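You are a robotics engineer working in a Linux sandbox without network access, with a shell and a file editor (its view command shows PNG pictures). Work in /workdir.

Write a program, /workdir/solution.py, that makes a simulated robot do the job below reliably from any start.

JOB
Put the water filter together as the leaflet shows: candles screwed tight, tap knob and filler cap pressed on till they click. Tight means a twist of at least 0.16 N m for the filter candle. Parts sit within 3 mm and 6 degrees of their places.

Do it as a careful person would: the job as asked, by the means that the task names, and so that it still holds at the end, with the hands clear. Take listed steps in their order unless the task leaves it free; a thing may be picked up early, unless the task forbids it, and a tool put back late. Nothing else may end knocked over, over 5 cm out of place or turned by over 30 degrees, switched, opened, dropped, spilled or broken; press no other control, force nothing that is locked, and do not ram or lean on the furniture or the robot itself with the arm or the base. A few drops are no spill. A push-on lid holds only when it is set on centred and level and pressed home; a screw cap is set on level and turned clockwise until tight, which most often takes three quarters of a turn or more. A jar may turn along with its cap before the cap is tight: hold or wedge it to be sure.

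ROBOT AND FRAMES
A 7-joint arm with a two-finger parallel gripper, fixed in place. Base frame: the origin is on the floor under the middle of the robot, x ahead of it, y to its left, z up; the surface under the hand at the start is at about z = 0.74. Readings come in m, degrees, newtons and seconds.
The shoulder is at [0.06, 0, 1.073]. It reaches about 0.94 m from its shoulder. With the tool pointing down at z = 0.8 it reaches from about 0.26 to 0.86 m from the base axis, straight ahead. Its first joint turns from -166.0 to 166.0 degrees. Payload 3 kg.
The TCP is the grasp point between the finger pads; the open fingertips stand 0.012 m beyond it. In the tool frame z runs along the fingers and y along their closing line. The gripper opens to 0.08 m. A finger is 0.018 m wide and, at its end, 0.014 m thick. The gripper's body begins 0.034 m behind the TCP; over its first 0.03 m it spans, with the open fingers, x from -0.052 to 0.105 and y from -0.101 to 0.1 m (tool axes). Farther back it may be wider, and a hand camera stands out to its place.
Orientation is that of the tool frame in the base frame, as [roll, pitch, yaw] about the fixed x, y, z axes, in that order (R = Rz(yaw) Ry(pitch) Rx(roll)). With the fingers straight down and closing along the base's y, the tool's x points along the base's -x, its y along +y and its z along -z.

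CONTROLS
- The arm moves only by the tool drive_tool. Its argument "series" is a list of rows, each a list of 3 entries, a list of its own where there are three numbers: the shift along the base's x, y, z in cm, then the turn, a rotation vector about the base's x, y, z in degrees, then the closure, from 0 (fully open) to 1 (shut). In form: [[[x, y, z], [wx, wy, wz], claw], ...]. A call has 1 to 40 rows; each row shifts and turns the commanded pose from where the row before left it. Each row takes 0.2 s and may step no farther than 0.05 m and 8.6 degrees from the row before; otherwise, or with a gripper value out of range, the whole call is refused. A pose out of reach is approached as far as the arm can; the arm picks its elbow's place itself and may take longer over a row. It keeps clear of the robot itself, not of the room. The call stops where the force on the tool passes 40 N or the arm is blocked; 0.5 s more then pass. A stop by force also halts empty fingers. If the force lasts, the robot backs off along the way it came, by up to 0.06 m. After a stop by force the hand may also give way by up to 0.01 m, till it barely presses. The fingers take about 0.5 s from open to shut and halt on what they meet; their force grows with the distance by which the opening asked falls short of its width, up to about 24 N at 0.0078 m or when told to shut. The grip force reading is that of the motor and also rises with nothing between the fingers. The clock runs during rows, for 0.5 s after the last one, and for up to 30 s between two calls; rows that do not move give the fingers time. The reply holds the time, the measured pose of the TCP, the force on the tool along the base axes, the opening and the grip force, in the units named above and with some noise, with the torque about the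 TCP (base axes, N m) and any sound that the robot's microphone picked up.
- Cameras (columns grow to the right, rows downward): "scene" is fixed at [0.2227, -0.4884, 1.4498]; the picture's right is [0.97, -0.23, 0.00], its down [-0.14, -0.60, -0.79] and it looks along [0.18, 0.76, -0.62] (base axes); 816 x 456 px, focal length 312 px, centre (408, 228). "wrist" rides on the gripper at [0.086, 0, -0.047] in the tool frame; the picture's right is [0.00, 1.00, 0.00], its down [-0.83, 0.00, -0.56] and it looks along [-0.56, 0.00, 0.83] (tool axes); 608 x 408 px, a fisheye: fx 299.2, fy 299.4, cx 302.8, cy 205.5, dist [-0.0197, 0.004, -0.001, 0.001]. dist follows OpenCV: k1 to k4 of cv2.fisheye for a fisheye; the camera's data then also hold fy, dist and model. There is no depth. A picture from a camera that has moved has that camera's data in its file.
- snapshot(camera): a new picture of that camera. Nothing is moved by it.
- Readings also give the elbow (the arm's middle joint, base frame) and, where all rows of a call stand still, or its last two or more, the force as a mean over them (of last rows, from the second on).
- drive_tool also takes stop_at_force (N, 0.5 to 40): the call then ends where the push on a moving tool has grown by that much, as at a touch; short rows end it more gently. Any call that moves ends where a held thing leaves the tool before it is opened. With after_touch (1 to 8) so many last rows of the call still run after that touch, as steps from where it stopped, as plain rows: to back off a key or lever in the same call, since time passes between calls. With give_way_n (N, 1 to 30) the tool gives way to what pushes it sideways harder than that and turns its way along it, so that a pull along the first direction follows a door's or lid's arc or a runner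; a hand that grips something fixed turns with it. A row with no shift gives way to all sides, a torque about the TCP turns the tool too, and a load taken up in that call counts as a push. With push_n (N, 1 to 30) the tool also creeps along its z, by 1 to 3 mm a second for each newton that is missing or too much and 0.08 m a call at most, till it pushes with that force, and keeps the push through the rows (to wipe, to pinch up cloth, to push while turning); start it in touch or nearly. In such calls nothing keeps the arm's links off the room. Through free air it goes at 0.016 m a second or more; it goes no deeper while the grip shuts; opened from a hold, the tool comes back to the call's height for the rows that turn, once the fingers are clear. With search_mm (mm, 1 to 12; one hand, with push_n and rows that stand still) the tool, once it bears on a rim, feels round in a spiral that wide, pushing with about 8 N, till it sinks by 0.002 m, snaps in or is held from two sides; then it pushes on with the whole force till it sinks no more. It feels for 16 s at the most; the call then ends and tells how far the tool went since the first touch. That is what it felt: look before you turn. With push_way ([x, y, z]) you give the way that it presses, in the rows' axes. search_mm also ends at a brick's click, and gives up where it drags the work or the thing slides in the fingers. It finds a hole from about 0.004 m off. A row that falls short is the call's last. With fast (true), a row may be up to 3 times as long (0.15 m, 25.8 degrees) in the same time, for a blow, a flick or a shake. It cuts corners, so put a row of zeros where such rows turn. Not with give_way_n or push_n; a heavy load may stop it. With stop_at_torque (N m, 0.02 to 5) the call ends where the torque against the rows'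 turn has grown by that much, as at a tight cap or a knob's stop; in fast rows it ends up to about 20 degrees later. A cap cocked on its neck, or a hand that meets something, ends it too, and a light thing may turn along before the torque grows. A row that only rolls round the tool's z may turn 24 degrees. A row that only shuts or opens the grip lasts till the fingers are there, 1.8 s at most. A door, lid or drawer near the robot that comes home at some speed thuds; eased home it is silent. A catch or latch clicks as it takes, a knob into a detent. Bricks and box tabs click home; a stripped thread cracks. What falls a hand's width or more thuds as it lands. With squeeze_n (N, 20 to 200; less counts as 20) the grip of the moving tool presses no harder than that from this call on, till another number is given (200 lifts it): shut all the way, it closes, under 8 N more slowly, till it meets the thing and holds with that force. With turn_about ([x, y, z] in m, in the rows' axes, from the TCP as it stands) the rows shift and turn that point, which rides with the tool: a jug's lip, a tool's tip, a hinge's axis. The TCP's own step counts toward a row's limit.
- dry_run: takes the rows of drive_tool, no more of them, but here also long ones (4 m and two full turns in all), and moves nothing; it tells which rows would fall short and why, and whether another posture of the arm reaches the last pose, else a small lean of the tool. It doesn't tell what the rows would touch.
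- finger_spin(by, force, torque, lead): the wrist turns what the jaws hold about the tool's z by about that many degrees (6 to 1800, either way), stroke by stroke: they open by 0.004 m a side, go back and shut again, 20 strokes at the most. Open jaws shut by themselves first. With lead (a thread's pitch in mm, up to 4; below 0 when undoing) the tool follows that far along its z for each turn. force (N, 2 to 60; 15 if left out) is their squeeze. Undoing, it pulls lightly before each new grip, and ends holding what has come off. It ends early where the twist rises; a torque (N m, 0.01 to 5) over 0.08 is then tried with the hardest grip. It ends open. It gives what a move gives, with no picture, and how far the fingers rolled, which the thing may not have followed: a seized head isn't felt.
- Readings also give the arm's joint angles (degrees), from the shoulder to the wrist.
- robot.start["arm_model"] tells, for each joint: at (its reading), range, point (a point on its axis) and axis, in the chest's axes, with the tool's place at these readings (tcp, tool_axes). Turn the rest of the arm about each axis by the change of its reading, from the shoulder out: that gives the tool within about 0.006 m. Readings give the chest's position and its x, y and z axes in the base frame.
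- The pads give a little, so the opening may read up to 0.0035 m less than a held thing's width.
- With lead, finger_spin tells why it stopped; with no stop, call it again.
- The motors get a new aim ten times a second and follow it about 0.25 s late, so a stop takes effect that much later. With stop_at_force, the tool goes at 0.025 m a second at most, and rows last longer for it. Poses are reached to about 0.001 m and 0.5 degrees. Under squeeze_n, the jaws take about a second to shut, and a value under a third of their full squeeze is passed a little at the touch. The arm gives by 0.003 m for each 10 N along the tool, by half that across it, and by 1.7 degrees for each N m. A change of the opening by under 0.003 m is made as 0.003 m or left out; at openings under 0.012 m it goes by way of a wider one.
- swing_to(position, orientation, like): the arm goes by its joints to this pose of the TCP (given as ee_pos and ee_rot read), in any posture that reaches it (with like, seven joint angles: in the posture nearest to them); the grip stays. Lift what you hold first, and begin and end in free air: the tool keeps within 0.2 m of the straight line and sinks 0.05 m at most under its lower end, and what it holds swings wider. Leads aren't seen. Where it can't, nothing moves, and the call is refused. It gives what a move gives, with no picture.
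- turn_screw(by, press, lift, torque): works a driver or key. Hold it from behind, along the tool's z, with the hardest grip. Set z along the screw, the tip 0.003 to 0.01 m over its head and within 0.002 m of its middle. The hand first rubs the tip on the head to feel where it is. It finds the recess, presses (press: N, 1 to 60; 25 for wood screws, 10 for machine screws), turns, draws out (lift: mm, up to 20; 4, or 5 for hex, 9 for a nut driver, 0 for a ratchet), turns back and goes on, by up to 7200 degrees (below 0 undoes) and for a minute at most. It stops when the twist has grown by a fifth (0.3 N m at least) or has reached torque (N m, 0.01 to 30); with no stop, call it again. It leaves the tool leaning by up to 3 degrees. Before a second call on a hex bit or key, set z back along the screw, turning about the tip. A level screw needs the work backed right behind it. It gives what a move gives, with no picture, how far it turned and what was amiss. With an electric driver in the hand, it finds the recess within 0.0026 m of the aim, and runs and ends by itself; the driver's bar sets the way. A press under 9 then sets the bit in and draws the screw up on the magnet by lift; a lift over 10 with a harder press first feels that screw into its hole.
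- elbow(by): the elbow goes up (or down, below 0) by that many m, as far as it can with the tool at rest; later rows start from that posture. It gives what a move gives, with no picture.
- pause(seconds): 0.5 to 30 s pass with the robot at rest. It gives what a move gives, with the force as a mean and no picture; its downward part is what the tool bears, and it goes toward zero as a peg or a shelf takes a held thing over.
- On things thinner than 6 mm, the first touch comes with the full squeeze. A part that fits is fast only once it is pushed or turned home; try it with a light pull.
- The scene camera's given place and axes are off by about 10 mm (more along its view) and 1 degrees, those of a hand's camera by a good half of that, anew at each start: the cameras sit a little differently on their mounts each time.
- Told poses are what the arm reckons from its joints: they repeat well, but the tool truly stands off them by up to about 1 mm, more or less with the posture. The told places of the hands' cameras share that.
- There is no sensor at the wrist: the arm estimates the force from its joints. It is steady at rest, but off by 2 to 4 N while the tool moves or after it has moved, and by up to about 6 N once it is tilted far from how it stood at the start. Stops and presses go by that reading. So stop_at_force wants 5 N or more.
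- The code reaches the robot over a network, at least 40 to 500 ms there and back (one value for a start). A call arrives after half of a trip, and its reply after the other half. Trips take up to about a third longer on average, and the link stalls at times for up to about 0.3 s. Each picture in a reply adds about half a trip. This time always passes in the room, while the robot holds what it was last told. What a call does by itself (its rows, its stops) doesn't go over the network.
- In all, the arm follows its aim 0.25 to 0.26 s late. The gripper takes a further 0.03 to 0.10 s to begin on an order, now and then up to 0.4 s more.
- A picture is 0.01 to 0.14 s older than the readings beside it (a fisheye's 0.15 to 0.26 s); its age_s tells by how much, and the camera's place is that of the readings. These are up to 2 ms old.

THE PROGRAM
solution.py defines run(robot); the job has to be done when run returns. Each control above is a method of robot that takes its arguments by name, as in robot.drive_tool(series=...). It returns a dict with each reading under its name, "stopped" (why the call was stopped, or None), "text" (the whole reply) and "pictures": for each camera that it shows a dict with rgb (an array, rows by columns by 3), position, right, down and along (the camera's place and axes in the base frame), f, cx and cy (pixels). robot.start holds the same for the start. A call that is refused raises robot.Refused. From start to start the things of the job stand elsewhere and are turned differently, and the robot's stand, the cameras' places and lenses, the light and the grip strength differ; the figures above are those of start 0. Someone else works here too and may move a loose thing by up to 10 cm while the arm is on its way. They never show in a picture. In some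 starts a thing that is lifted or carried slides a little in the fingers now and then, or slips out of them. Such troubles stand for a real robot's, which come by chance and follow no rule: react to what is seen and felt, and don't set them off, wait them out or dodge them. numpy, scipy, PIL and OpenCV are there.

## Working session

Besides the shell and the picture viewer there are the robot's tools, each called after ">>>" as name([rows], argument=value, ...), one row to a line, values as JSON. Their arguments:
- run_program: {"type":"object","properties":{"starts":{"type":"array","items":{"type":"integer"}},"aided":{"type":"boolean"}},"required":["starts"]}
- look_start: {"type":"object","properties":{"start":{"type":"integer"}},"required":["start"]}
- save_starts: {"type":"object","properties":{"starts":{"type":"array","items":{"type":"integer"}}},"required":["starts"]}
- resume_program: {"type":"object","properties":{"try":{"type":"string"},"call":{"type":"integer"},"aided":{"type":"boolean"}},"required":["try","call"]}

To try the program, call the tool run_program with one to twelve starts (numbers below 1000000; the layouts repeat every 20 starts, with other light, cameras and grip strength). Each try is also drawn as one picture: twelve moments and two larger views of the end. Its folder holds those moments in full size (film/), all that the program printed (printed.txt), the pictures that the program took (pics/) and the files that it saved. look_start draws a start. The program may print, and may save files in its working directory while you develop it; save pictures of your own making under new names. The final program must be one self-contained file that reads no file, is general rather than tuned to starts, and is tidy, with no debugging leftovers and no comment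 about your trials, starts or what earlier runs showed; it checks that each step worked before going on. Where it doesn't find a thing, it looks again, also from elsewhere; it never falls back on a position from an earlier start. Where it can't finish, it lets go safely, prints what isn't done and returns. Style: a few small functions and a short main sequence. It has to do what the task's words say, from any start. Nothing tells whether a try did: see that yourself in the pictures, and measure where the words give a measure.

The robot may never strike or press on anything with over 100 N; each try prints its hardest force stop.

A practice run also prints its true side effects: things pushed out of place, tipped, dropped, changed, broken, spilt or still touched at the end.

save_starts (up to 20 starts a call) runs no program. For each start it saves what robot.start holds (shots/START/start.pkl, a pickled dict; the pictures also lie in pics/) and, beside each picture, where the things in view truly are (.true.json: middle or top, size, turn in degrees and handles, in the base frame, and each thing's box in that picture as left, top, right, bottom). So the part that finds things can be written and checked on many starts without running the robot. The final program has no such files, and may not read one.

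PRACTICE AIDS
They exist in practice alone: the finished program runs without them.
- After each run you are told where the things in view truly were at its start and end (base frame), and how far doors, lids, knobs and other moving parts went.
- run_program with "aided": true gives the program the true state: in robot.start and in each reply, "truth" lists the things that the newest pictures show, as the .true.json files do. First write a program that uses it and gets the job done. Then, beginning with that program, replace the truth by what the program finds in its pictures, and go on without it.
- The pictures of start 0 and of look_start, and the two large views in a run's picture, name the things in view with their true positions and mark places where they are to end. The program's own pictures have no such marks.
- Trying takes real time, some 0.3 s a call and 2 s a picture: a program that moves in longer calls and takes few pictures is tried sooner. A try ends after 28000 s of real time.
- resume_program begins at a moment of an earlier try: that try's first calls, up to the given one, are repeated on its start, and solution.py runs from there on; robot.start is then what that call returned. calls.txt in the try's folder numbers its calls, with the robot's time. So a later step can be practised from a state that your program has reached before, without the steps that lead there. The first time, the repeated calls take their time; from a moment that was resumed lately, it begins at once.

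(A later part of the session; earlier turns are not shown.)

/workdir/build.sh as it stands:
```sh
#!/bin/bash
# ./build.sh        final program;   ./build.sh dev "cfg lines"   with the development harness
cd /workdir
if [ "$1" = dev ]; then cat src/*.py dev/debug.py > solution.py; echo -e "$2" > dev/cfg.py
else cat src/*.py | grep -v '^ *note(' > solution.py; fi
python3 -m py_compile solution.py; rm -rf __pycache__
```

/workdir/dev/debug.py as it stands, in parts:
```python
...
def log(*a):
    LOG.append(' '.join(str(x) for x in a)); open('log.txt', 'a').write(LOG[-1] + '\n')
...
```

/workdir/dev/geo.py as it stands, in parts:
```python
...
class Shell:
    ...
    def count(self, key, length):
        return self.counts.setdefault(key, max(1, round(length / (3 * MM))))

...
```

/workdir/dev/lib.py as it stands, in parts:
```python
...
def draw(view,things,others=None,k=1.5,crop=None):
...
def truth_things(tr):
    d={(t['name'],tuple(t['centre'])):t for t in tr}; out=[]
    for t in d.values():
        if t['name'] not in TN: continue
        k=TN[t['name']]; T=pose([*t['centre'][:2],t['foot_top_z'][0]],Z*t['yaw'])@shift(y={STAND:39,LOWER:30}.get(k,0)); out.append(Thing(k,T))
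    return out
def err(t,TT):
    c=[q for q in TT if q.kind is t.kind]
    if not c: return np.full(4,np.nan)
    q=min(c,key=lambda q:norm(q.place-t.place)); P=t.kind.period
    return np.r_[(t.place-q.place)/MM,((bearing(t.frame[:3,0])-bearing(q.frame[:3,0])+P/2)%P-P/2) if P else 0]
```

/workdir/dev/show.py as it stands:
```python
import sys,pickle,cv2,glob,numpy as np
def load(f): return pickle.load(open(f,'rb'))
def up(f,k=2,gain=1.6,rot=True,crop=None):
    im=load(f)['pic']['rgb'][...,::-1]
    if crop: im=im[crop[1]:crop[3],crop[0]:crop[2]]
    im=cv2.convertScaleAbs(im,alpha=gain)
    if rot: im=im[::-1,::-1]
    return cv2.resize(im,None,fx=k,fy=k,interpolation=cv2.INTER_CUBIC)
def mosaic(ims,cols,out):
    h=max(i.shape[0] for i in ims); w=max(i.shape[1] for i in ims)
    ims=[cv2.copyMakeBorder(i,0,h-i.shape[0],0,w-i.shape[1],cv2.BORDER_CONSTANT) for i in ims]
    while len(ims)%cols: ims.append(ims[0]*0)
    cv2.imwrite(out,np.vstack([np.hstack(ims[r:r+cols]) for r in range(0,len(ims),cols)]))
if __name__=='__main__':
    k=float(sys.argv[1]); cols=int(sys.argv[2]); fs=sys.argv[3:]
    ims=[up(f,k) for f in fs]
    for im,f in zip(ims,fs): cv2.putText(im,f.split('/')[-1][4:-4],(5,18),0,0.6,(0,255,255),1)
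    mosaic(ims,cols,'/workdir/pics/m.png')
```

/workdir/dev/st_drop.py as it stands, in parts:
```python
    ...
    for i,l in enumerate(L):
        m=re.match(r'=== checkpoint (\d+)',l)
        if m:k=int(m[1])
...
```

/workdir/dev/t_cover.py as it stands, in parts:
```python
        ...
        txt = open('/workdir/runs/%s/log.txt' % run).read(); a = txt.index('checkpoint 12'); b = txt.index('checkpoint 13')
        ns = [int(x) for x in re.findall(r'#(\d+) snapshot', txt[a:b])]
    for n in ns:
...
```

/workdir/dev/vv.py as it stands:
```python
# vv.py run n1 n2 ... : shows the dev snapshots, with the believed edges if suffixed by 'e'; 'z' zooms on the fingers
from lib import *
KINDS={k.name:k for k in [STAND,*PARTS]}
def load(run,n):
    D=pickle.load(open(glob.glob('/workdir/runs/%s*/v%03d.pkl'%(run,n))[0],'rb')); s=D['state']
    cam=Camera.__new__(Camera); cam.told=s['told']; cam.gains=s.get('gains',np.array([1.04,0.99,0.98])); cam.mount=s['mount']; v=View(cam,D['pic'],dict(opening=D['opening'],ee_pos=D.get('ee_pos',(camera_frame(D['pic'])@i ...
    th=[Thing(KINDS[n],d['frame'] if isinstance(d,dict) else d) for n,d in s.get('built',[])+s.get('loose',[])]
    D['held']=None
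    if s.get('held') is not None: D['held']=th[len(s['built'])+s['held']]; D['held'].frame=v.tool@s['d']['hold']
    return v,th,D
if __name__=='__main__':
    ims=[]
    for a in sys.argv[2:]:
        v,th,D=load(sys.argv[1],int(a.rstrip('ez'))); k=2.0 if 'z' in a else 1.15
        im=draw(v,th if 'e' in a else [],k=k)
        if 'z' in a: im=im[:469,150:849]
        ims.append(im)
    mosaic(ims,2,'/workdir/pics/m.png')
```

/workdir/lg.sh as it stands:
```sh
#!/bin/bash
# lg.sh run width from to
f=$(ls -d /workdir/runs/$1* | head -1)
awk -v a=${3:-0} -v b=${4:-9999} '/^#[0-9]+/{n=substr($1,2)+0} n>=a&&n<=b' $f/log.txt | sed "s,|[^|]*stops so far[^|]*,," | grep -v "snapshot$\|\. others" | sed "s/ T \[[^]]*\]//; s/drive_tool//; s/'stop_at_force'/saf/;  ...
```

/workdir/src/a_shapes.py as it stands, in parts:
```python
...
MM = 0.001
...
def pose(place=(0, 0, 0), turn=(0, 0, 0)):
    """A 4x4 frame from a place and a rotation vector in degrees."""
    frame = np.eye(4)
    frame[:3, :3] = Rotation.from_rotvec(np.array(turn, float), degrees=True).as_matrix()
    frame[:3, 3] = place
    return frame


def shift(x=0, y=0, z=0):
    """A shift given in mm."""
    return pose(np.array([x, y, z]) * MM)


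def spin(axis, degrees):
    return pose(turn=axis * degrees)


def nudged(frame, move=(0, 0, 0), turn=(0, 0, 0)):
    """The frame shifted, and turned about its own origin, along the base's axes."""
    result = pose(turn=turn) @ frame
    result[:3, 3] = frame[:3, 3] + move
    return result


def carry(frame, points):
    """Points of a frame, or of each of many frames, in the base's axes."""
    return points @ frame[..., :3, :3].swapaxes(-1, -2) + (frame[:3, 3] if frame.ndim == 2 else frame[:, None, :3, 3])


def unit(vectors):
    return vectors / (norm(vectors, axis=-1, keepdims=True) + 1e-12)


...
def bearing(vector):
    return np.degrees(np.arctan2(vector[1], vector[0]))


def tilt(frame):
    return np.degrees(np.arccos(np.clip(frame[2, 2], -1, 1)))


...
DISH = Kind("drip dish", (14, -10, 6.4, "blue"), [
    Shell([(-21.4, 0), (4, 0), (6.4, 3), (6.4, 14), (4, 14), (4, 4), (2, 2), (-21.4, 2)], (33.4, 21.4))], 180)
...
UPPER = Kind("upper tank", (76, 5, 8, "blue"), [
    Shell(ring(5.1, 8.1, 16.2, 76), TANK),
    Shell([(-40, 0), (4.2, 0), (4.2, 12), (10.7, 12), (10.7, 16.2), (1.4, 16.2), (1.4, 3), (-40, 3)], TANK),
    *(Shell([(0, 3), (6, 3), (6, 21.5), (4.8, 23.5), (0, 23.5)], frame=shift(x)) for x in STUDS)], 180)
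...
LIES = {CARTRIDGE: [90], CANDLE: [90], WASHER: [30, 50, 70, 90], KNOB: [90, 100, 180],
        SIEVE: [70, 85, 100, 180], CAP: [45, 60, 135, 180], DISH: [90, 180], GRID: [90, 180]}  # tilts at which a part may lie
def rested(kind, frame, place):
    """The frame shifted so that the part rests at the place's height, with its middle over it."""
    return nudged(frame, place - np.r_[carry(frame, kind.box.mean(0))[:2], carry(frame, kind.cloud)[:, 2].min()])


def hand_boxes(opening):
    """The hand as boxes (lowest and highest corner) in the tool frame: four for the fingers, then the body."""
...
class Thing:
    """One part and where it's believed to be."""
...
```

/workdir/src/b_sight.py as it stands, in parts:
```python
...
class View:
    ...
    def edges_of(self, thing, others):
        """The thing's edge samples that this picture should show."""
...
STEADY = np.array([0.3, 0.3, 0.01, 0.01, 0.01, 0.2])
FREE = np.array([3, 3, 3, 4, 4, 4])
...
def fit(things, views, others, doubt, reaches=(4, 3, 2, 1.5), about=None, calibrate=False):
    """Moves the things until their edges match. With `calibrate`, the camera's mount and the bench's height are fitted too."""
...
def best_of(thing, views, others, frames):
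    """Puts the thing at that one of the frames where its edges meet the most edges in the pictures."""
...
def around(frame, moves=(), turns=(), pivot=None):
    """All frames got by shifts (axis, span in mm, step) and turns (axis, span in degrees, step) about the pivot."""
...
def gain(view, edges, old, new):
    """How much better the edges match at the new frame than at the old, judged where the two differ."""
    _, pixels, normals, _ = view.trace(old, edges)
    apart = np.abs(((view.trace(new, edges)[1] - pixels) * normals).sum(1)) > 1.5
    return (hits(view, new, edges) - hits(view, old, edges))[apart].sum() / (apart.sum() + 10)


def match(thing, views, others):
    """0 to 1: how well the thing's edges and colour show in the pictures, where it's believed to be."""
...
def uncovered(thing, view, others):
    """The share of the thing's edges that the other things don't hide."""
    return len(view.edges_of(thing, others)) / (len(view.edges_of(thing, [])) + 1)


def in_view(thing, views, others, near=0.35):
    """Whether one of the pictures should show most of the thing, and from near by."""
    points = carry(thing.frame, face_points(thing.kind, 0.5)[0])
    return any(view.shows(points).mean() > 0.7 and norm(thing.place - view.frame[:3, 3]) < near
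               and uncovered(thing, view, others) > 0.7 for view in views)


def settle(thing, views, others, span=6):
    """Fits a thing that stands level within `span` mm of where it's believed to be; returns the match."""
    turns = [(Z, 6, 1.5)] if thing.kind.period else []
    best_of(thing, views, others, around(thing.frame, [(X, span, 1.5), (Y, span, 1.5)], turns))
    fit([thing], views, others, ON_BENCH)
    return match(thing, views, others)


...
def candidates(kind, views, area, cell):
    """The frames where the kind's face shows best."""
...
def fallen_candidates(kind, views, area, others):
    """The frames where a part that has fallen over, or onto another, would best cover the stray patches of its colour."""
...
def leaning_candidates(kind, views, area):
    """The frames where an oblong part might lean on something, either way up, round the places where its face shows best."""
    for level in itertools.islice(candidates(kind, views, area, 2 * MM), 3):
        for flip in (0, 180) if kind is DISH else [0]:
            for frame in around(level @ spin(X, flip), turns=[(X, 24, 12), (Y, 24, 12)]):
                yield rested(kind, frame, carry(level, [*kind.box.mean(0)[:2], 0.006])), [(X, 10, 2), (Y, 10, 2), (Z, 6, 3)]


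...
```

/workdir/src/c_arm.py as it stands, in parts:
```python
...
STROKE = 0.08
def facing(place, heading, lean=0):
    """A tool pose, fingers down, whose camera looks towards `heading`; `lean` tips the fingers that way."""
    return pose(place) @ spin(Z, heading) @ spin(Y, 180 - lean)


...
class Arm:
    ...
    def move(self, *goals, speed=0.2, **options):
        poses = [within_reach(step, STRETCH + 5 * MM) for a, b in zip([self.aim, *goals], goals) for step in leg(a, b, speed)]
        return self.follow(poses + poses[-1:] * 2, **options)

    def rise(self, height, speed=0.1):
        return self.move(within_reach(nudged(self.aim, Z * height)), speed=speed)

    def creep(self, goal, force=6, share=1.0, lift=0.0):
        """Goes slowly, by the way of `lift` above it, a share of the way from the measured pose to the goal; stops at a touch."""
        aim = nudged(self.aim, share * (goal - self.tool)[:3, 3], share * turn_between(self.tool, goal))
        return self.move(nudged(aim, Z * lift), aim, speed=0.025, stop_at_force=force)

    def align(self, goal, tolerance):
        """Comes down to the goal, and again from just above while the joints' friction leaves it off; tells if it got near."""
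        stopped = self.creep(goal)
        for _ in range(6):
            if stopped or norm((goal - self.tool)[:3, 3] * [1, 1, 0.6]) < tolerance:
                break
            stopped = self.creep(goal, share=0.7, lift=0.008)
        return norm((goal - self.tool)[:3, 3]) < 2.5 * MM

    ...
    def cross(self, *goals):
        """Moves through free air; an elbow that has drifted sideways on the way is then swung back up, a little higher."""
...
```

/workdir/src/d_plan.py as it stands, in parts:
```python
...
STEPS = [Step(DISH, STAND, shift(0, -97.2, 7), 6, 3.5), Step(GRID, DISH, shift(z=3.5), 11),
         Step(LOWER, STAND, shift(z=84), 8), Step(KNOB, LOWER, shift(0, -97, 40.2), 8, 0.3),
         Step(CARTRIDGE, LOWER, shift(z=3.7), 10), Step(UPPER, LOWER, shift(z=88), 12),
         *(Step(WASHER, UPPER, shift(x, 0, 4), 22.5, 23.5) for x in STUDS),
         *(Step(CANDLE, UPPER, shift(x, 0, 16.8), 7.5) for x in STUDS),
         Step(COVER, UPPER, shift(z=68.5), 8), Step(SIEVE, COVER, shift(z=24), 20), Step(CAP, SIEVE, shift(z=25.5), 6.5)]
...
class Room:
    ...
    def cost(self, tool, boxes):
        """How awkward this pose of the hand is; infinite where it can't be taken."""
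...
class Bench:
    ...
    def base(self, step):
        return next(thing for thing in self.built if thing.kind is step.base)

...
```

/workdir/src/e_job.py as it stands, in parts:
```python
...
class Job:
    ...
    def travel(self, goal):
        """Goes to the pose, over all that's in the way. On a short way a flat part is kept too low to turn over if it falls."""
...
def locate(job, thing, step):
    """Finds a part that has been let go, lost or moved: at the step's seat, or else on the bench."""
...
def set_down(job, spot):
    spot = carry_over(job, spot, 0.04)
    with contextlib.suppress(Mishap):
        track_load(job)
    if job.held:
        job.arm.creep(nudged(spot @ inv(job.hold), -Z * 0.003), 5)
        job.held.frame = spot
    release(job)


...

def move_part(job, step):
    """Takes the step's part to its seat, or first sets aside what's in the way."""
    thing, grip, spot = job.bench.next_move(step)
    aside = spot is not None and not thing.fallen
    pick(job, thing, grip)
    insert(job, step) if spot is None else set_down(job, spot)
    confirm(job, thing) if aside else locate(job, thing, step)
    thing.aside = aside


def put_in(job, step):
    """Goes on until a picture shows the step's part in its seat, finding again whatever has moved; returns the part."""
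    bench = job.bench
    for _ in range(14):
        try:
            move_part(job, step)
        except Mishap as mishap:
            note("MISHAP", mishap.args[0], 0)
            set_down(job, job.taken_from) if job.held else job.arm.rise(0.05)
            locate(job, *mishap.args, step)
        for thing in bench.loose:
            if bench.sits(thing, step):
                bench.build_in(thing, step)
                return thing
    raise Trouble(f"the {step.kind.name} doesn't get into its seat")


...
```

```bash
cd /workdir; cat dev/lib.py | head -30; cat dev/t_fallen.py; ls runs/046_start1026/*.pkl | xargs -n1 basename | tr '\n' ' ' | cut -c300-; grep -n "MISHAP tank\|found upper" runs/039_start59/log.txt | cut -c1-200; ls runs/039_start59/*.pkl | xargs -n1 basename | tr '\n' ' '
```

```text
import os,sys,pickle,glob,time
for f in ('a_shapes','b_sight','c_arm','d_plan'): exec(open(f'/workdir/src/{f}.py').read())
sys.path.insert(0,'/workdir/dev')
from show import mosaic
def draw(view,things,others=None,k=1.5,crop=None):
    im=(255*(view.lens['rgb'][...,::-1]/np.percentile(view.lens['rgb'],99.5)).clip(0,1)**0.75).astype('u1'); im=cv2.resize(im,None,fx=k,fy=k,interpolation=cv2.INTER_CUBIC); al=[]
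    for t in things:
        e=view.edges_of(t,others if others is not None else things)
        if not len(e): continue
        for p in (view.project(carry(t.frame,e[:,0]))+0.5)*k-0.5: cv2.circle(im,(int(p[0]*16),int(p[1]*16)),int(6*k),(0,0,255),-1,cv2.LINE_AA,4); al.append(p)
    if crop and al:
        lo=np.maximum(np.min(al,0)-crop*k,0).astype(int); hi=(np.max(al,0)+crop*k).astype(int); im=im[lo[1]:hi[1],lo[0]:hi[0]]
    return im[::-1,::-1].copy()
TN={'filter stand':STAND,'drip dish':DISH,'drip grid':GRID,'clear lower tank':LOWER,'mineral cartridge':CARTRIDGE,'blue upper tank':UPPER,'red sealing washer':WASHER,'filter cover':COVER,'green filler sieve':SIEVE,'blue tap knob':KNOB,'filter candle':CANDLE,'blue filler cap':CAP}
def truth_things(tr):
    d={(t['name'],tuple(t['centre'])):t for t in tr}; out=[]
    for t in d.values():
        if t['name'] not in TN: continue
        k=TN[t['name']]; T=pose([*t['centre'][:2],t['foot_top_z'][0]],Z*t['yaw'])@shift(y={STAND:39,LOWER:30}.get(k,0)); out.append(Thing(k,T))
    return out
def err(t,TT):
    c=[q for q in TT if q.kind is t.kind]
    if not c: return np.full(4,np.nan)
    q=min(c,key=lambda q:norm(q.place-t.place)); P=t.kind.period
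    return np.r_[(t.place-q.place)/MM,((bearing(t.frame[:3,0])-bearing(q.frame[:3,0])+P/2)%P-P/2) if P else 0]
from vv import *
import time,sys
CASES=[('026_start49',CANDLE,[272,274,276]),('026_start49',CANDLE,[278,280,282,284,286,290]),('026_start44',SIEVE,[317,319,323]),('026_start44',SIEVE,[328,330,332]),('026_start44',SIEVE,[334,336,338,340,342,344]),('026_start45',WASHER,[197,199,201]),('026_start45',WASHER,[203,205,207,209,213,217])]
ims=[]
for run,kind,ns in CASES:
    L=[load(run,n) for n in ns]; views=[l[0] for l in L]; th=L[0][1]; site=L[0][2]['state']['d']['site']
    tr=[t for l in L for t in l[2]['truth'] if t['tilt']>20][:1]
    t0=time.time(); area=(site@shift(30,-20),1.04,0.56)
    up=find(kind,views,area,th)[1]; thing,m=find_fallen(kind,views,area,th)
    print(run,kind.name,'up %.2f fallen %.2f'%(up,m),'tilt %.0f'%tilt(thing.frame) if thing else '',[( ((thing.middle-t['centre'])*1000).round(1),t['tilt']) for t in tr if thing],'%.0fs'%(time.time()-t0))
 v074.pkl v077.pkl v079.pkl v082.pkl v084.pkl v088.pkl v092.pkl v094.pkl v102.pkl v104.pkl v107.pkl v109.pkl v112.pkl v116.pkl v119.pkl v122.pkl v125.pkl v127.pkl v130.pkl v132.pkl v136.pkl v138.pkl v142.pkl v144.pkl v146.pkl v148.pkl v150.pkl v152.pkl v154.pkl v156.pkl v158.pkl v160.pkl v162.pkl v164.pkl v166.pkl v168.pkl v170.pkl v172.pkl v176.pkl 
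21:   . found upper tank tank m0.75 S [-296.5   77.5   -0. ] up [ 0. -0.] yaw 22.4 H [454.5 369.5 140.1] err [-0.3  0.7 -1.9] tilt 0
249:   . MISHAP tank m0.00 S [-302.3   93.4  154.2] up [  6.9 -16.4] yaw 22.2 H [ -0.  -46.2  62.2] err [ 30.   74.8 151.8] tilt 0
257:   . found upper tank tank m0.88 S [-266.     8.1    0. ] up [ 0. -0.] yaw 22.2 H [ -7.7 -25.5 189.4] err [-0.1 -0.2 -0.5] tilt 0
272:   . MISHAP tank m0.00 S [-245.6    7.9  209.9] up [0.1 0.4] yaw 20.4 H [ -0.2 -46.1  60.5] err [ 84.3 151.4 187.4] tilt 110
282:   . found upper tank tank m0.85 S [-236.4  -66.9    0. ] up [0. 0.] yaw 22.2 H [-64.3  34.5 190.7] err [-0.2 -0.2 -0.5] tilt 0
state0.pkl state1.pkl state10.pkl state11.pkl state12.pkl state13.pkl state14.pkl state15.pkl state2.pkl state3.pkl state4.pkl state5.pkl state6.pkl state7.pkl state8.pkl state9.pkl v002.pkl v004.pkl v006.pkl v008.pkl v010.pkl v012.pkl v014.pkl v016.pkl v018.pkl v021.pkl v024.pkl v027.pkl v029.pkl v033.pkl v037.pkl v040.pkl v042.pkl v045.pkl v047.pkl v050.pkl v054.pkl v057.pkl v061.pkl v064.pkl v068.pkl v072.pkl v074.pkl v076.pkl v079.pkl v081.pkl v083.pkl v087.pkl v092.pkl v095.pkl v098.pkl v100.pkl v107.pkl v111.pkl v115.pkl v123.pkl v125.pkl v128.pkl v130.pkl v133.pkl v137.pkl v140.pkl v142.pkl v145.pkl v147.pkl v151.pkl v153.pkl v156.pkl v159.pkl v161.pkl v164.pkl v166.pkl v168.pkl v170.pkl v172.pkl v175.pkl v177.pkl v180.pkl v182.pkl v186.pkl v188.pkl v190.pkl v193.pkl v195.pkl v197.pkl v201.pkl v204.pkl v206.pkl v209.pkl v211.pkl v213.pkl v217.pkl v220.pkl v223.pkl v226.pkl v228.pkl v231.pkl v235.pkl v238.pkl v241.pkl v244.pkl v248.pkl v250.pkl v254.pkl v257.pkl v259.pkl v262.pkl v264.pkl v266.pkl v270.pkl v278.pkl v283.pkl v286.pkl v289.pkl v291.pkl v294.pkl v298.pkl v306.pkl v309.pkl v312.pkl v315.pkl v317.pkl v322.pkl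 v326.pkl v334.pkl v339.pkl v342.pkl v345.pkl v347.pkl v349.pkl v353.pkl v356.pkl v359.pkl v362.pkl v364.pkl v367.pkl v371.pkl v374.pkl v376.pkl v379.pkl v381.pkl v384.pkl v388.pkl 
```

```bash
cd /workdir/dev; cat > t_side.py <<'E'
from vv import *
import lib
LIES[UPPER]=[90]
def leaning_candidates(kind, views, area):
    for level in itertools.islice(candidates(kind, views, area, 2 * MM), 3):
        for flip in {DISH: (0, 180), UPPER: (0, 90, -90)}.get(kind, [0]):
            for frame in around(level @ spin(X, flip), turns=[(X, 24, 12), (Y, 24, 12)] if abs(flip)!=90 else []):
                yield rested(kind, frame, carry(level, [*kind.box.mean(0)[:2], 0.006])), [(X, 10, 2), (Y, 10, 2), (Z, 6, 3)]
ims=[]
for ns in ([130,132,136],[138,142,144,146,148,150],[152,154,156,158,160,162]):
    L=[load('046_start1026',n) for n in ns]; views=[l[0] for l in L]; th=L[0][1]; site=L[0][2]['state']['d']['site']
    tr=[t for l in L for t in l[2]['truth'] if t['tilt']>20][:1]; area=(site@shift(30,-20),1.04,0.56)
    for name,gen in ('fallen',fallen_candidates(UPPER,views,area,th)),('lean',leaning_candidates(UPPER,views,area)):
        t0=time.time(); res=[]
        for frame,moves in gen:
            thing=Thing(UPPER,frame); best_of(thing, views, th, around(frame, moves, [(Z, 8, 4)], thing.middle)); fit([thing], views, th, FREE, about=pose(thing.middle))
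            res.append((match(thing,views,th),in_view(thing,views,th,0.4),thing))
        res.sort(key=lambda r:-r[0])
        print(ns,name,len(res),'%.0fs'%(time.time()-t0),[('%.2f'%m,iv,round(tilt(t.frame)),((t.middle-tr[0]['centre'])*1000).round().tolist()) for m,iv,t in res[:3]])
    if not ims: ims=[draw(v,[res[0][2]],th,k=1.0) for v in views]
mosaic(ims,2,'/workdir/pics/m.png')
E
python3 t_side.py
```

```text
[130, 132, 136] fallen 48 8s [('0.38', True, 88, [10.0, -7.0, 4.0]), ('0.31', True, 88, [39.0, -29.0, 2.0]), ('0.30', True, 90, [40.0, -29.0, 51.0])]
[130, 132, 136] lean 81 21s [('0.75', True, 92, [0.0, 0.0, -0.0]), ('0.75', True, 92, [0.0, 0.0, -0.0]), ('0.47', True, 89, [-6.0, 8.0, 5.0])]
[138, 142, 144, 146, 148, 150] fallen 48 11s [('0.32', True, 92, [-67.0, 54.0, -1.0]), ('0.29', True, 92, [-76.0, 57.0, 2.0]), ('0.28', True, 90, [43.0, -30.0, -3.0])]
[138, 142, 144, 146, 148, 150] lean 81 27s [('0.75', True, 92, [0.0, 1.0, 0.0]), ('0.72', True, 92, [-1.0, 3.0, -1.0]), ('0.50', True, 92, [-15.0, 14.0, -1.0])]
[152, 154, 156, 158, 160, 162] fallen 48 12s [('0.46', True, 93, [-43.0, 34.0, 0.0]), ('0.42', True, 93, [-52.0, 41.0, 0.0]), ('0.39', True, 92, [-13.0, 5.0, 3.0])]
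[152, 154, 156, 158, 160, 162] lean 81 34s [('0.76', True, 92, [0.0, 0.0, 0.0]), ('0.75', True, 92, [0.0, 0.0, 0.0]), ('0.75', True, 92, [0.0, 0.0, 0.0])]
```

View /workdir/pics/m.png

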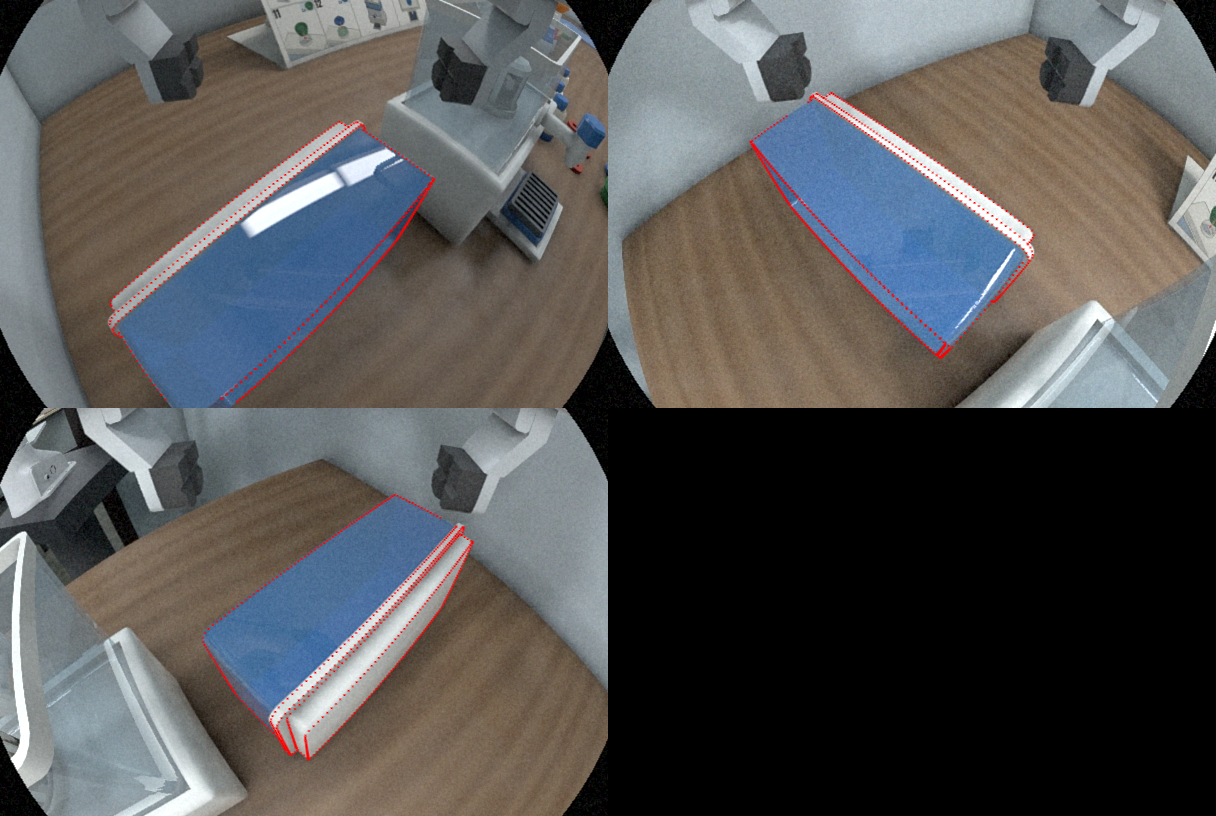

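```bash
cd /workdir; cp -r src /tmp/src_046; python3 - <<'E'
import re
def sub(f,a,b):
    s=open(f).read(); assert s.count(a)==1,(f,a,s.count(a)); open(f,'w').write(s.replace(a,b))
sub('src/c_arm.py','''        """Comes down to the goal, and again from just above while the joints' friction leaves it off; tells if it got near."""
        stopped = self.creep(goal)
        for _ in range(6):
            if stopped or norm((goal - self.tool)[:3, 3] * [1, 1, 0.6]) < tolerance:
                break
            stopped = self.creep(goal, share=0.7, lift=0.008)
''','''        """Comes down to the goal, and again from just above while the joints' friction leaves it off; tells if it got near."""
        stopped = self.lower(goal)
        for _ in range(6):
            if stopped or norm((goal - self.tool)[:3, 3] * [1, 1, 0.6]) < tolerance:
                break
            stopped = self.lower(goal, share=0.7, lift=0.008)
''')
sub('src/c_arm.py','''    def align(self, goal, tolerance):
''','''    def lower(self, goal, force=6, **way):
        """Creeps to the goal, and once more after a stop well short of it: the joints' friction can feel like a touch."""
        stopped = self.creep(goal, force, **way)
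        return self.creep(goal, force) if stopped and norm((goal - self.tool)[:3, 3]) > 5 * MM else stopped

    def align(self, goal, tolerance):
''')
sub('src/e_job.py','job.arm.creep(nudged(spot @ inv(job.hold), -Z * 0.003), 5)','job.arm.lower(nudged(spot @ inv(job.hold), -Z * 0.003), 5)')
sub('src/b_sight.py','''    """The frames where an oblong part might lean on something, either way up, round the places where its face shows best."""
    for level in itertools.islice(candidates(kind, views, area, 2 * MM), 3):
        for flip in (0, 180) if kind is DISH else [0]:
''','''    """The frames where an oblong part might lean on something, or lie rolled over, round the places where its face shows best."""
    for level in itertools.islice(candidates(kind, views, area, 2 * MM), 3):
        for flip in {DISH: (0, 180), UPPER: (0, 90, -90)}.get(kind, [0]):
''')
sub('src/e_job.py','''def put_in(job, step):
''','''def tip_back(job, tank, step):
    """Hooks a tank that lies on its side under the top of its rim, and rolls it over its foot until it drops upright."""
    out, room = unit(tank.frame[:3, 2] * [1, 1, 0]), job.bench.room([tank], tank.frame)
    foot, rim = tank.place - 0.048 * Z, 0.076 * out + 0.096 * Z
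    arc = [foot + rim + 0.02 * out, *(foot + carry(spin(np.cross(out, Z), angle), rim) for angle in range(0, 46, 5))]
    ways = ([facing(place, bearing(-side * out), side * lean) @ shift(side * 10.5, 0, 6) for place in arc]
            for lean in (30, 15, 0) for side in (1, -1))
    way = min(ways, key=lambda way: sum(room.cost(tool, hand_boxes(STROKE)) for tool in way))
    job.arm.closure = 0
    job.travel(way[0])
    job.arm.move(*way[1:], stop_at_force=12)
    job.arm.rise(0.05)
    locate(job, tank, step)


def put_in(job, step):
''')
sub('src/e_job.py','''        try:
            move_part(job, step)
''','''        toppled = [thing for thing in bench.loose if thing.kind is UPPER and tilt(thing.frame) > 60]
        try:
            tip_back(job, *toppled, step) if toppled else move_part(job, step)
''')
E
./build.sh dev "RESUME=('046_start1026',5,130)\nLAST=6\nPRE='t=[t for t in job.bench.loose if t.kind is UPPER]\\\\nfor x in t: job.bench.loose.remove(x)\\\\nsearch(job,[UPPER],poses_round(np.array([0.376,0.78,0.9])))'"; cat dev/cfg.py; grep -n "^ *1[23][0-9]" runs/046_start1026/calls.txt | sed -n 8,13p | cut -c1-100
```

```text
RESUME=('046_start1026',5,130)
LAST=6
PRE='t=[t for t in job.bench.loose if t.kind is UPPER]\nfor x in t: job.bench.loose.remove(x)\nsearch(job,[UPPER],poses_round(np.array([0.376,0.78,0.9])))'
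127:127 255.4 s snapshot
128:128 258.2 s drive_tool
129:129 265.2 s drive_tool
130:130 265.3 s snapshot
131:131 269.6 s drive_tool
132:132 269.6 s snapshot
```

>>> resume_program(try="046_start1026", call=130, aided=true)

```text
start 1026: the program ran to its end; ended at 377 s after 36 calls; force stops 0; side effects: none; picture: runs/047_start1026/film.png
truly, at the start (base frame, m): drip dish middle [0.327, 0.456, 0.747], turned -33.0 degrees; drip grid middle [0.43, 0.365, 0.749], turned -53.0 degrees; clear lower tank middle [0.206, 0.69, 0.79], turned -24.0 degrees; mineral cartridge middle [0.272, 0.53, 0.778], turned -47.0 degrees; blue upper tank middle [0.408, 0.82, 0.778], turned -42.0 degrees; red sealing washer middle [0.546, 0.352, 0.744], turned -29.0 degrees; red sealing washer middle [0.589, 0.295, 0.744], turned -43.0 degrees; red sealing washer middle [0.652, 0.28, 0.744], turned -53.0 degrees; filter cover middle [0.773, 0.47, 0.762], turned -38.0 degrees; green filler sieve middle [0.49, 0.289, 0.755], turned -37.0 degrees; blue tap knob middle [0.618, 0.135, 0.749], turned -56.0 degrees; filter candle middle [0.608, 0.394, 0.777], turned -57.0 degrees; filter candle middle [0.667, 0.361, 0.777], turned -64.0 degrees; filter candle middle [0.753, 0.281, 0.777], turned -22.0 degrees; blue filler cap middle [0.543, 0.228, 0.754], turned -43.0 degrees; filter stand middle [0.488, 0.545, 0.785], turned -45.0 degrees
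truly, at the end (base frame, m): drip dish middle [0.447, 0.504, 0.754], turned -45.0 degrees; drip grid middle [0.447, 0.505, 0.76], turned -45.0 degrees; clear lower tank middle [0.494, 0.552, 0.874], turned -45.0 degrees; mineral cartridge middle [0.515, 0.574, 0.866], turned -58.0 degrees; blue upper tank middle [0.516, 0.574, 0.95], turned -45.0 degrees; red sealing washer middle [0.546, 0.352, 0.744], turned -29.0 degrees; red sealing washer middle [0.589, 0.295, 0.744], turned -43.0 degrees; red sealing washer middle [0.652, 0.28, 0.744], turned -53.0 degrees; filter cover middle [0.773, 0.47, 0.762], turned -38.0 degrees; green filler sieve middle [0.49, 0.289, 0.755], turned -37.0 degrees; blue tap knob middle [0.447, 0.505, 0.871], turned 53.0 degrees; filter candle middle [0.608, 0.394, 0.777], turned -57.0 degrees; filter candle middle [0.667, 0.361, 0.777], turned -64.0 degrees; filter candle middle [0.753, 0.281, 0.777], turned -22.0 degrees; blue filler cap middle [0.543, 0.228, 0.754], turned -43.0 degrees; filter stand middle [0.488, 0.545, 0.785], turned -45.0 degrees
DONE
```

```bash
cd /workdir; ./lg.sh 047 200 136 160
```

```text
#136 swing_to {} t277 p [0.3709, 0.7237, 0.9906] F [-0.2, 1.0, -0.2] o79.7 
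#137 {} t279 p [0.3732, 0.7314, 0.9297] F [-0.2, 0.8, -0.8] o79.7 
 . found upper tank tank m0.78 S [-251.1 47.3 50.2] up [7.3 -56.8] yaw 7.3 H [5.6 -51.7 139.5] err [0.4 0.4 -0.4] tilt 92
#139 {} t310 p [0.3732, 0.7313, 0.9297] F [-0.2, 1.0, -0.9] o79.7 
=== checkpoint 5 call 139 cpu 59
#140 {} t317 p [0.3085, 0.7029, 0.8265] F [-0.4, 1.8, -0.9] o79.7 
#141 {saf: 12} t323 p [0.3764, 0.7896, 0.8523] F [-0.5, 1.9, 0.1] o79.7 
#142 {} t325 p [0.3761, 0.7901, 0.9021] F [-0.9, 1.2, -1.7] o79.7 
#143 {} t329 p [0.3374, 0.7445, 0.9294] F [0.0, 0.4, -1.7] o79.7 
#145 {} t333 p [0.3628, 0.7369, 0.929] F [-0.8, -0.3, -0.9] o79.7 
#147 {} t338 p [0.3682, 0.7342, 0.9291] F [-0.5, -0.1, -1.4] o79.7 
 . found upper tank tank m0.80 S [-256.6 87.6 0.] up [0. -0.] yaw 7.4 H [39.4 -76.9 189.] err [0.3 -0.2 -0.] tilt 0
#149 {} t344 p [0.3668, 0.7798, 0.8764] F [-0.2, -0.4, -0.1] o30.7 
 . confirm rival 0.82 tank m0.82 S [-256.7 87.2 0.] up [0. -0.] yaw 7.3 H [1.8 -2.2 144.] err [-0.1 -0.4 -0.] tilt 0
#151 {saf: 6} t350 p [0.3671, 0.7785, 0.8012] F [-0.4, 1.3, -0.2] o30.7 
 . confirm rival 0.48 tank m0.79 S [-256.7 87.5 0.] up [0. -0.] yaw 7.4 H [0.1 -25.6 72.9] err [0.1 -0.2 -0.] tilt 0
 . joint tank m0.79 S [-256.7 87.3 0.] up [0. -0.] yaw 7.4 H [0.1 -25.5 72.9] err [-0. -0.3 -0.] tilt 0
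#153 {} t352 p [0.367, 0.7779, 0.8017] F [0.4, 1.0, -0.2] o2.8 
#154 {} t354 p [0.367, 0.7783, 0.8313] F [0.2, 0.7, -2.6] o2.8 
 . load 0 1.0 px 0.00 tank m0.61 S [-258.1 103. 46.8] up [2.1 -17.2] yaw 6.9 H [0.1 -46.2 61.8] err [0. -0.3 1.] tilt 18
#156 {} t360 p [0.4802, 0.5409, 1.0111] F [-0.5, 0.5, -3.2] o2.8 
 . load 0 0.2 px 0.00 tank m0.71 S [-2.5 -0.4 209.6] up [-0.2 -0.2] yaw 0.1 H [0.1 -46.3 61.9] err [0.4 -0.2 0.6] tilt 0
 . base tank m0.89 S [-1. 0.4 84.] up [-0. 0.] yaw 0.1 H [1. -46.1 187.5] err [0.2 0.2 -0.] tilt 0
#158 {saf: 6} t363 p [0.4823, 0.5402, 0.9874] F [0.0, 0.0, -3.1] o2.8 
 . load 0 0.2 px 0.00 tank m0.71 S [-1.1 0.4 185.9] up [0.3 -0.1] yaw 0.2 H [0.2 -46.3 61.8] err [0.3 0.2 0.9] tilt 0
#160 {saf: 5} t365 p [0.4827, 0.5408, 0.9745] F [0.5, 0.7, -2.3] o2.8  6: FORCE
 . in [0.5 0.3 1.] tank m0.00 S [-1.2 1. 172.9] up [0.3 0.1] yaw 0.2 H [0.1 -46.2 61.9] err [-0.4 0.8 0.9] tilt 0
```

```bash
cd /workdir; grep -n "checkpoint 1[23]" runs/046_start102[12]/log.txt; a=$(grep "checkpoint 12" runs/046_start1022/log.txt | awk '{print $5}'); ./lg.sh 046_start1022 200 $a $((a+22)); a=$(grep "checkpoint 12" runs/046_start1021/log.txt | awk '{print $5}'); ./lg.sh 046_start1021 200 $a $((a+40)) | grep "\. "
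```

```text
runs/046_start1021/log.txt:416:=== checkpoint 12 call 271 cpu 38
runs/046_start1021/log.txt:532:=== checkpoint 13 call 354 cpu 51
runs/046_start1022/log.txt:460:=== checkpoint 12 call 299 cpu 42
runs/046_start1022/log.txt:601:=== checkpoint 13 call 396 cpu 52
#299 {} t880 p [0.5561, 0.5302, 1.0453] F [2.0, 0.8, -0.2] o41.9 
=== checkpoint 12 call 299 cpu 42
#300 {} t886 p [0.7208, 0.4325, 0.8623] F [1.5, -2.7, 1.7] o76.2 
 . confirm rival 0.97 cover m0.97 S [246.5 46.2 0.] up [-0. -0.] yaw -8.6 H [34.1 -0.2 117.4] err [-0.8 1.3 0.2] tilt 0
#302 {saf: 6} t891 p [0.7215, 0.4321, 0.7877] F [1.7, -0.1, -1.7] o76.2 
 . confirm rival 0.20 cover m0.63 S [246.7 45.9 0.] up [-0. -0.] yaw -8.6 H [13.3 0.5 45.7] err [-0.9 1.1 0.2] tilt 0
 . joint cover m0.83 S [246.5 46.1 0.] up [-0. -0.] yaw -8.6 H [13.1 0.5 45.8] err [-0.9 1.3 0.2] tilt 0
#304 {} t893 p [0.7213, 0.4325, 0.7877] F [2.0, -0.6, -1.6] o55.7 
#305 {} t895 p [0.7214, 0.432, 0.8175] F [-1.0, -0.4, -2.2] o55.7 
 . load 0 2.0 px 0.00 cover m0.68 S [247.5 44.9 30.7] up [0.2 0.5] yaw -8.6 H [14. 0.3 44.6] err [-0.8 -0.2 0.8] tilt 0
#307 {} t901 p [0.5112, 0.5764, 1.0617] F [0.2, -0.4, -1.3] o55.7 
#308 swing_to {} t902 p [0.5106, 0.5767, 1.1217] F [2.5, -1.9, -1.3] o55.7 
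#309 {} t904 p [0.5116, 0.5766, 1.0634] F [0.1, -2.3, 1.0] o55.7 
 . load 0 1.9 px 0.00 cover m0.71 S [-2.5 -0.7 276.6] up [-0.1 -0.] yaw 0.3 H [14.5 0.2 44.4] err [-0.2 -1. 0.8] tilt 0
 . base tank m0.69 S [-3.2 -1.2 172.] up [-0. -0.] yaw 0.5 H [43.1 1.6 145.] err [-4.1 4.1 0.1] tilt 0
#311 {saf: 6} t908 p [0.5111, 0.5754, 1.037] F [1.2, -1.7, -1.6] o55.7 
#312 {saf: 6} t910 p [0.5102, 0.5767, 1.0376] F [0.8, -2.6, -1.0] o55.7 
#313 {saf: 6} t913 p [0.5107, 0.5759, 1.0368] F [1.3, -2.3, -0.8] o55.7 
#314 {saf: 6} t915 p [0.5109, 0.5764, 1.0377] F [0.5, -3.2, 0.1] o55.7 
 . load 0 1.2 px 0.00 cover m0.70 S [-3. -1.2 250.8] up [-0. 0.] yaw 0.1 H [14.2 0.2 44.6] err [-1. 0. 1.] tilt 0
#316 {saf: 5} t917 p [0.5109, 0.5753, 1.0332] F [1.5, -2.2, 2.2] o55.7  5: FORCE
 . in [0.2 -0.9 5.8] cover m0.00 S [-3.2 -1.7 246.3] up [1. -0.] yaw 0.4 H [14. 0.2 44.6] err [-1.2 -0.5 0.5] tilt 2
#317 {saf: 10} t919 p [0.5109, 0.5759, 1.0324] F [-0.2, -2.9, 2.5] o55.7  5: FORCE
 . in [0.2 -0.3 5.] cover m0.00 S [-3.2 -1.5 245.5] up [0.4 0.2] yaw 0.4 H [14. 0.2 44.6] err [-1.1 -0.2 0.7] tilt 2
#318 {} t921 p [0.511, 0.5768, 1.0623] F [-0.1, -3.3, -2.4] o55.7 
 . load 0 5.0 px 0.00 cover m0.68 S [-4.1 -0.1 275.7] up [1.3 -0.9] yaw -0.1 H [12.8 0.7 44.7] err [-0.9 -0.1 0.9] tilt 2
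 . base tank m0.77 S [-3.2 -1.4 172.] up [-0. -0.] yaw 0.4 H [42.4 2.7 144.1] err [-4.2 2.9 0.1] tilt 0
#320 {saf: 6} t924 p [0.5103, 0.5772, 1.0368] F [0.8, -3.6, -2.0] o55.7 
#321 {saf: 6} t927 p [0.5103, 0.577, 1.0368] F [0.0, -2.6, -1.4] o55.7 
 . confirm rival 0.89 cover m0.89 S [290.6 102.3 0.] up [-0. -0.] yaw -12.1 H [48.3 0.3 113.2] err [-1. 0.5 -1.4] tilt 0
 . confirm rival 0.71 cover m0.71 S [290.7 102.5 0.] up [-0. -0.] yaw -12.1 H [19. -0.6 44.2] err [-0.7 0.6 -1.4] tilt 0
 . joint cover m0.79 S [290.6 102.5 0.] up [-0. -0.] yaw -12.1 H [19.1 -0.5 44.2] err [-0.8 0.6 -1.4] tilt 0
 . load 0 0.7 px 0.00 cover m0.70 S [290.3 102.1 30.2] up [0.1 0.2] yaw -12.1 H [19.3 0. 44.1] err [-0.2 -0.3 -1.3] tilt 0
 . TRUE SLIDE filter cover [111.8 2.6 282.2] tilt 0 at [0.786 0.444 0.762]
 . MISHAP cover m0.00 S [286.7 88.2 303.5] up [0.1 0.1] yaw -11.8 H [19.2 -0. 44.2] err [-5.6 -12.7 302.] tilt 0
 . found cover cover m0.90 S [281.4 100.4 0.] up [-0. -0.] yaw -11.3 H [6. -60.8 191.3] err [-0.8 -0.3 -1.4] tilt 0
 . confirm rival 0.86 cover m0.86 S [280.9 100.7 0.] up [-0. -0.] yaw -11.2 H [48.7 -0. 113.2] err [-1. 0.3 -1.4] tilt 0
 . confirm rival 0.20 cover m0.75 S [280.6 100.3 0.] up [-0. -0.] yaw -11.2 H [19.3 -0. 44.] err [-0.5 0.2 -1.4] tilt 0
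 . joint cover m0.81 S [280.8 100.5 0.] up [-0. -0.] yaw -11.2 H [19.2 -0.3 44.] err [-0.1 0.2 -1.4] tilt 0
 . load 0 1.2 px 0.00 cover m0.75 S [279.9 100.5 30.9] up [0.2 0.1] yaw -11.2 H [19.7 0.4 43.7] err [-0.7 -0.2 -1.6] tilt 0
 . load 0 0.7 px 0.00 cover m0.66 S [-0.8 -0.5 274.8] up [-0.2 0.3] yaw 0.4 H [19.9 0.4 43.6] err [-0.6 0.2 -1.6] tilt 0
 . base tank m0.30 S [-0.5 0.4 172.] up [-0. -0.] yaw 0.8 H [61.3 0.7 137.7] err [-0.8 0.5 -1.5] tilt 0
 . load 0 0.4 px 0.00 cover m0.68 S [-0.9 0.4 250.8] up [0.3 0.] yaw 0.9 H [19.8 0.4 43.6] err [-1. -0.3 -1.6] tilt 0
 . in [0.1 0.5 6.3] cover m0.00 S [-0.9 1.1 246.8] up [0.1 -0.4] yaw 0.9 H [19.8 0.3 43.7] err [-0.6 -0.8 -1.7] tilt 3
 . load 0 3.4 px 0.00 cover m0.62 S [-0.3 0.8 275.7] up [0.5 -1.7] yaw -0.4 H [19.4 0.1 43.7] err [-0.7 -0.9 -1.7] tilt 3
 . MISHAP tank m0.00 S [-0.6 0.7 172.] up [-0. -0.] yaw 0.5 H [62.3 1.1 138.1] err [-0.6 0.8 -1.5] tilt 0
 . load 0 0.6 px 0.00 cover m0.69 S [280.4 99.6 39.8] up [0.5 -0.5] yaw -11.5 H [19.3 0.1 43.8] err [-1.1 -0.5 -0.6] tilt 1
```

```bash
cd /workdir; cat > /tmp/ins.py <<'E'
import re,glob,collections,sys
cnt=collections.defaultdict(list)
for f in sorted(sum((glob.glob('/workdir/runs/%s_*/log.txt'%r) for r in sys.argv[1:]),[])):
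    k=None; n=collections.Counter()
    for l in open(f):
        m=re.match(r'=== checkpoint (\d+)',l)
        if m:k=int(m[1])
        if '. base' in l: n[k]+=1
    for k,v in n.items(): cnt[k].append((v,f.split('/')[-2]))
for k in sorted(cnt): print(k,len(cnt[k]),[(v,r[:3]+r[9:]) for v,r in cnt[k] if v>1])
E
python3 /tmp/ins.py 040 041 042 044 045 046
cd dev; cat > t_base.py <<'E'
from vv import *
import re
rows=[]
for run in sorted(sum((glob.glob('/workdir/runs/%s_*'%r) for r in sys.argv[2:]),[])):
    name=run.split('/')[-1]; k=None; seen=set()
    for l in open(run+'/log.txt'):
        m=re.match(r'=== checkpoint (\d+)',l)
        if m:k=int(m[1])
        m=re.match(r'#(\d+) snapshot',l)
        if m:n=int(m[1])
        if '. base' in l and k==int(sys.argv[1]) and k not in seen:
            seen.add(k)
            v,th,D=load(name,n); base=[t for t in th if t.kind is STEPS[k].base][0]; before=base.frame
            TT=truth_things(D['truth']); e=v.edges_of(base,th); u=uncovered(base,v,th); m0=match(base,[v],th); e0=err(base,TT)
            fit([base],[v],th,STEADY); m1=match(base,[v],th); f1=base.frame; e1=err(base,TT)
            base.frame=before; m2=settle(base,[v],th); e2=err(base,TT); g=gain(v,e,f1,base.frame)
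            h=err(D['held'],TT)
            print(name[-4:],'lean %2.0f'%(180-tilt(v.tool)),'n',len(e),'/',len(base.kind.edges),'u %.2f'%u,'m %.2f %.2f %.2f g %.2f'%(m0,m1,m2,g),e0[[0,1,3]].round(1),e1[[0,1,3]].round(1),e2[[0,1,3]].round(1),'held',h[[0,1,3]].round(1))
E
python3 t_base.py 12 045 046
```

```text
0 46 []
1 46 [(2, '0461019'), (2, '0461024')]
2 27 []
3 27 []
4 27 []
5 25 [(7, '0441000')]
6 25 []
7 25 []
8 25 []
9 25 []
10 25 []
11 25 []
12 23 [(3, '0461021'), (7, '0461022')]
13 23 []
14 23 []
1000 lean  0 n 354 / 3704 u 0.36 m 0.57 0.86 0.16 g -0.12 [-0.1  1.   0.9] [-0.5  0.7  0.6] [-2.8  7.1  0.5] held [ 0.1 -0.5 -0.2]
1008 lean  8 n 313 / 3704 u 0.34 m 0.42 0.86 0.92 g 0.00 [-0.3  0.   0.7] [-0.1  0.2  0. ] [-0.2  0.3 -0.3] held [-0.6 -0.7  0.2]Traceback (most recent call last):
  File "/workdir/dev/t_base.py", line 16, in <module>
    base.frame=before; m2=settle(base,[v],th); e2=err(base,TT); g=gain(v,e,f1,base.frame)
                                                                  ~~~~^^^^^^^^^^^^^^^^^^^
  File "<string>", line 219, in gain
  File "<string>", line 210, in hits
  File "<string>", line 115, in nearest_edges
  File "<string>", line 115, in <genexpr>
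  File "<string>", line 12, in lookup
ValueError: cannot reshape array of size 0 into shape (0,newaxis,2)
```

```bash
cd /workdir/dev; sed -i 's/g=gain(v,e,f1,base.frame)/g=gain(v,e,f1,base.frame) if len(e) else 0/; s/\/ .,len(base.kind.edges),/X/' t_base.py; sed -i "s/'n',len(e),'\/',len(base.kind.edges),/'n',len(e),/" t_base.py; python3 t_base.py 12 045 046
```

```text
1000 lean  0 n 354 u 0.36 m 0.57 0.86 0.16 g -0.12 [-0.1  1.   0.9] [-0.5  0.7  0.6] [-2.8  7.1  0.5] held [ 0.1 -0.5 -0.2]
1008 lean  8 n 313 u 0.34 m 0.42 0.86 0.92 g 0.00 [-0.3  0.   0.7] [-0.1  0.2  0. ] [-0.2  0.3 -0.3] held [-0.6 -0.7  0.2]
1012 lean 16 n 0 u 0.00 m 0.00 0.00 0.00 g 0.00 [nan nan nan] [nan nan nan] [nan nan nan] held [ 0.5 -0.6 -0.6]
1013 lean 17 n 175 u 0.22 m 0.51 0.66 0.00 g -0.05 [0.4 0.1 0.9] [ 0.1 -0.2  0.8] [1.1 3.  0.8] held [-0.2 -0.6 -0.1]
1014 lean  8 n 402 u 0.42 m 0.18 0.54 0.76 g 0.48 [ 0.6 -2.   0.7] [ 1.3 -1.4  0.3] [ 0.3  0.1 -0.1] held [-0.  -0.2  0.7]
1015 lean  8 n 411 u 0.43 m 0.42 0.81 0.83 g 0.00 [ 0.1 -0.9  1.1] [ 0.4 -0.2  0.6] [0.2 0.2 0.5] held [-0.6  0.   0.1]
1016 lean  8 n 345 u 0.37 m 0.35 0.83 0.89 g 0.28 [-1.8  1.1  0.5] [-1.3  1.5  0.3] [-0.4  0.8  0.2] held [-0.1 -0.2  0.1]
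1017 lean 16 n 399 u 0.43 m 0.65 0.81 0.82 g 0.00 [0.6 1.2 1. ] [0.4 1.  0.6] [0.3 1.  0.5] held [-0.3 -0.1  0.2]
1018 lean 16 n 257 u 0.30 m 0.31 0.34 0.79 g 0.58 [-1.3 -1.1  1.5] [-1.2 -1.   1.4] [-1.7  0.5  0. ] held [-0.6 -0.5 -0.2]
1020 lean  7 n 392 u 0.40 m 0.40 0.75 0.88 g 0.33 [-0.2 -0.1  0.7] [-0. -0.  0.] [-0.2  0.2 -0.4] held [ 0.2 -0.4  0.5]
1028 lean  8 n 0 u 0.00 m 0.00 0.00 0.04 g 0.00 [ 0.7  0.7 -0.1] [ 0.7  0.7 -0.1] [-5.1 -5.1 -5.1] held [-0.3  0.4 -0.3]
1019 lean  0 n 257 u 0.26 m 0.25 0.82 0.02 g -0.00 [ 1.  -0.2 -0.6] [ 0.5 -0.6 -0.3] [ 4.8 -1.1 -0.3] held [-0.4 -0.8 -0.3]
1021 lean 24 n 279 u 0.34 m 0.29 0.30 0.79 g 0.64 [-1.   0.3  1.9] [-0.8  0.5  1.7] [-1.   0.7  0.2] held [-0.5  0.2  0.5]
1022 lean 16 n 233 u 0.29 m 0.52 0.74 0.06 g -0.15 [-3.8  4.4  0.9] [-4.2  4.   0.5] [-0.   3.8  0.4] held [-0.3 -0.6 -0.1]
1023 lean 16 n 365 u 0.40 m 0.59 0.83 0.82 g 0.00 [0.2 0.5 0.2] [0.6 0.8 0.3] [0.7 0.7 0.3] held [0.2 0.3 0.3]
1025 lean 31 n 269 u 0.38 m 0.62 0.94 0.93 g 0.00 [-0.1  0.4 -0.1] [-0.3  0.   0. ] [-0.3 -0.1  0. ] held [-0.4 -0.7 -0.1]
1027 lean 16 n 249 u 0.30 m 0.34 0.44 0.80 g 0.75 [-0.4  0.5  0.9] [-0.2  0.7  0.6] [-0.3  0.9 -0.4] held [-0.3 -1.2 -0.3]
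1029 lean 16 n 409 u 0.44 m 0.51 0.79 0.87 g 0.00 [ 1.1 -0.3  0.9] [ 0.5 -0.1  0.5] [0.3 0.2 0.3] held [-0.8  0.   0.1]
1030 lean 24 n 218 u 0.28 m 0.28 0.67 0.68 g 0.00 [-0.3  0.5  0.7] [-0.   0.9  0.3] [-0.4  1.3  0.1] held [-0.5  0.  -0.3]
1039 lean  1 n 193 u 0.19 m 0.15 0.15 0.11 g 0.24 [-0.5  0.7  1.7] [-0.5  0.6  1.6] [4.  0.6 0.4] held [ 0.6 -0.4 -0. ]
1059 lean  0 n 256 u 0.26 m 0.54 0.88 0.00 g -0.03 [ 0.3  0.9 -0. ] [-0.2  0.5  0. ] [-3.4  7.5 -0. ] held [-0.  -0.2  0.1]
```

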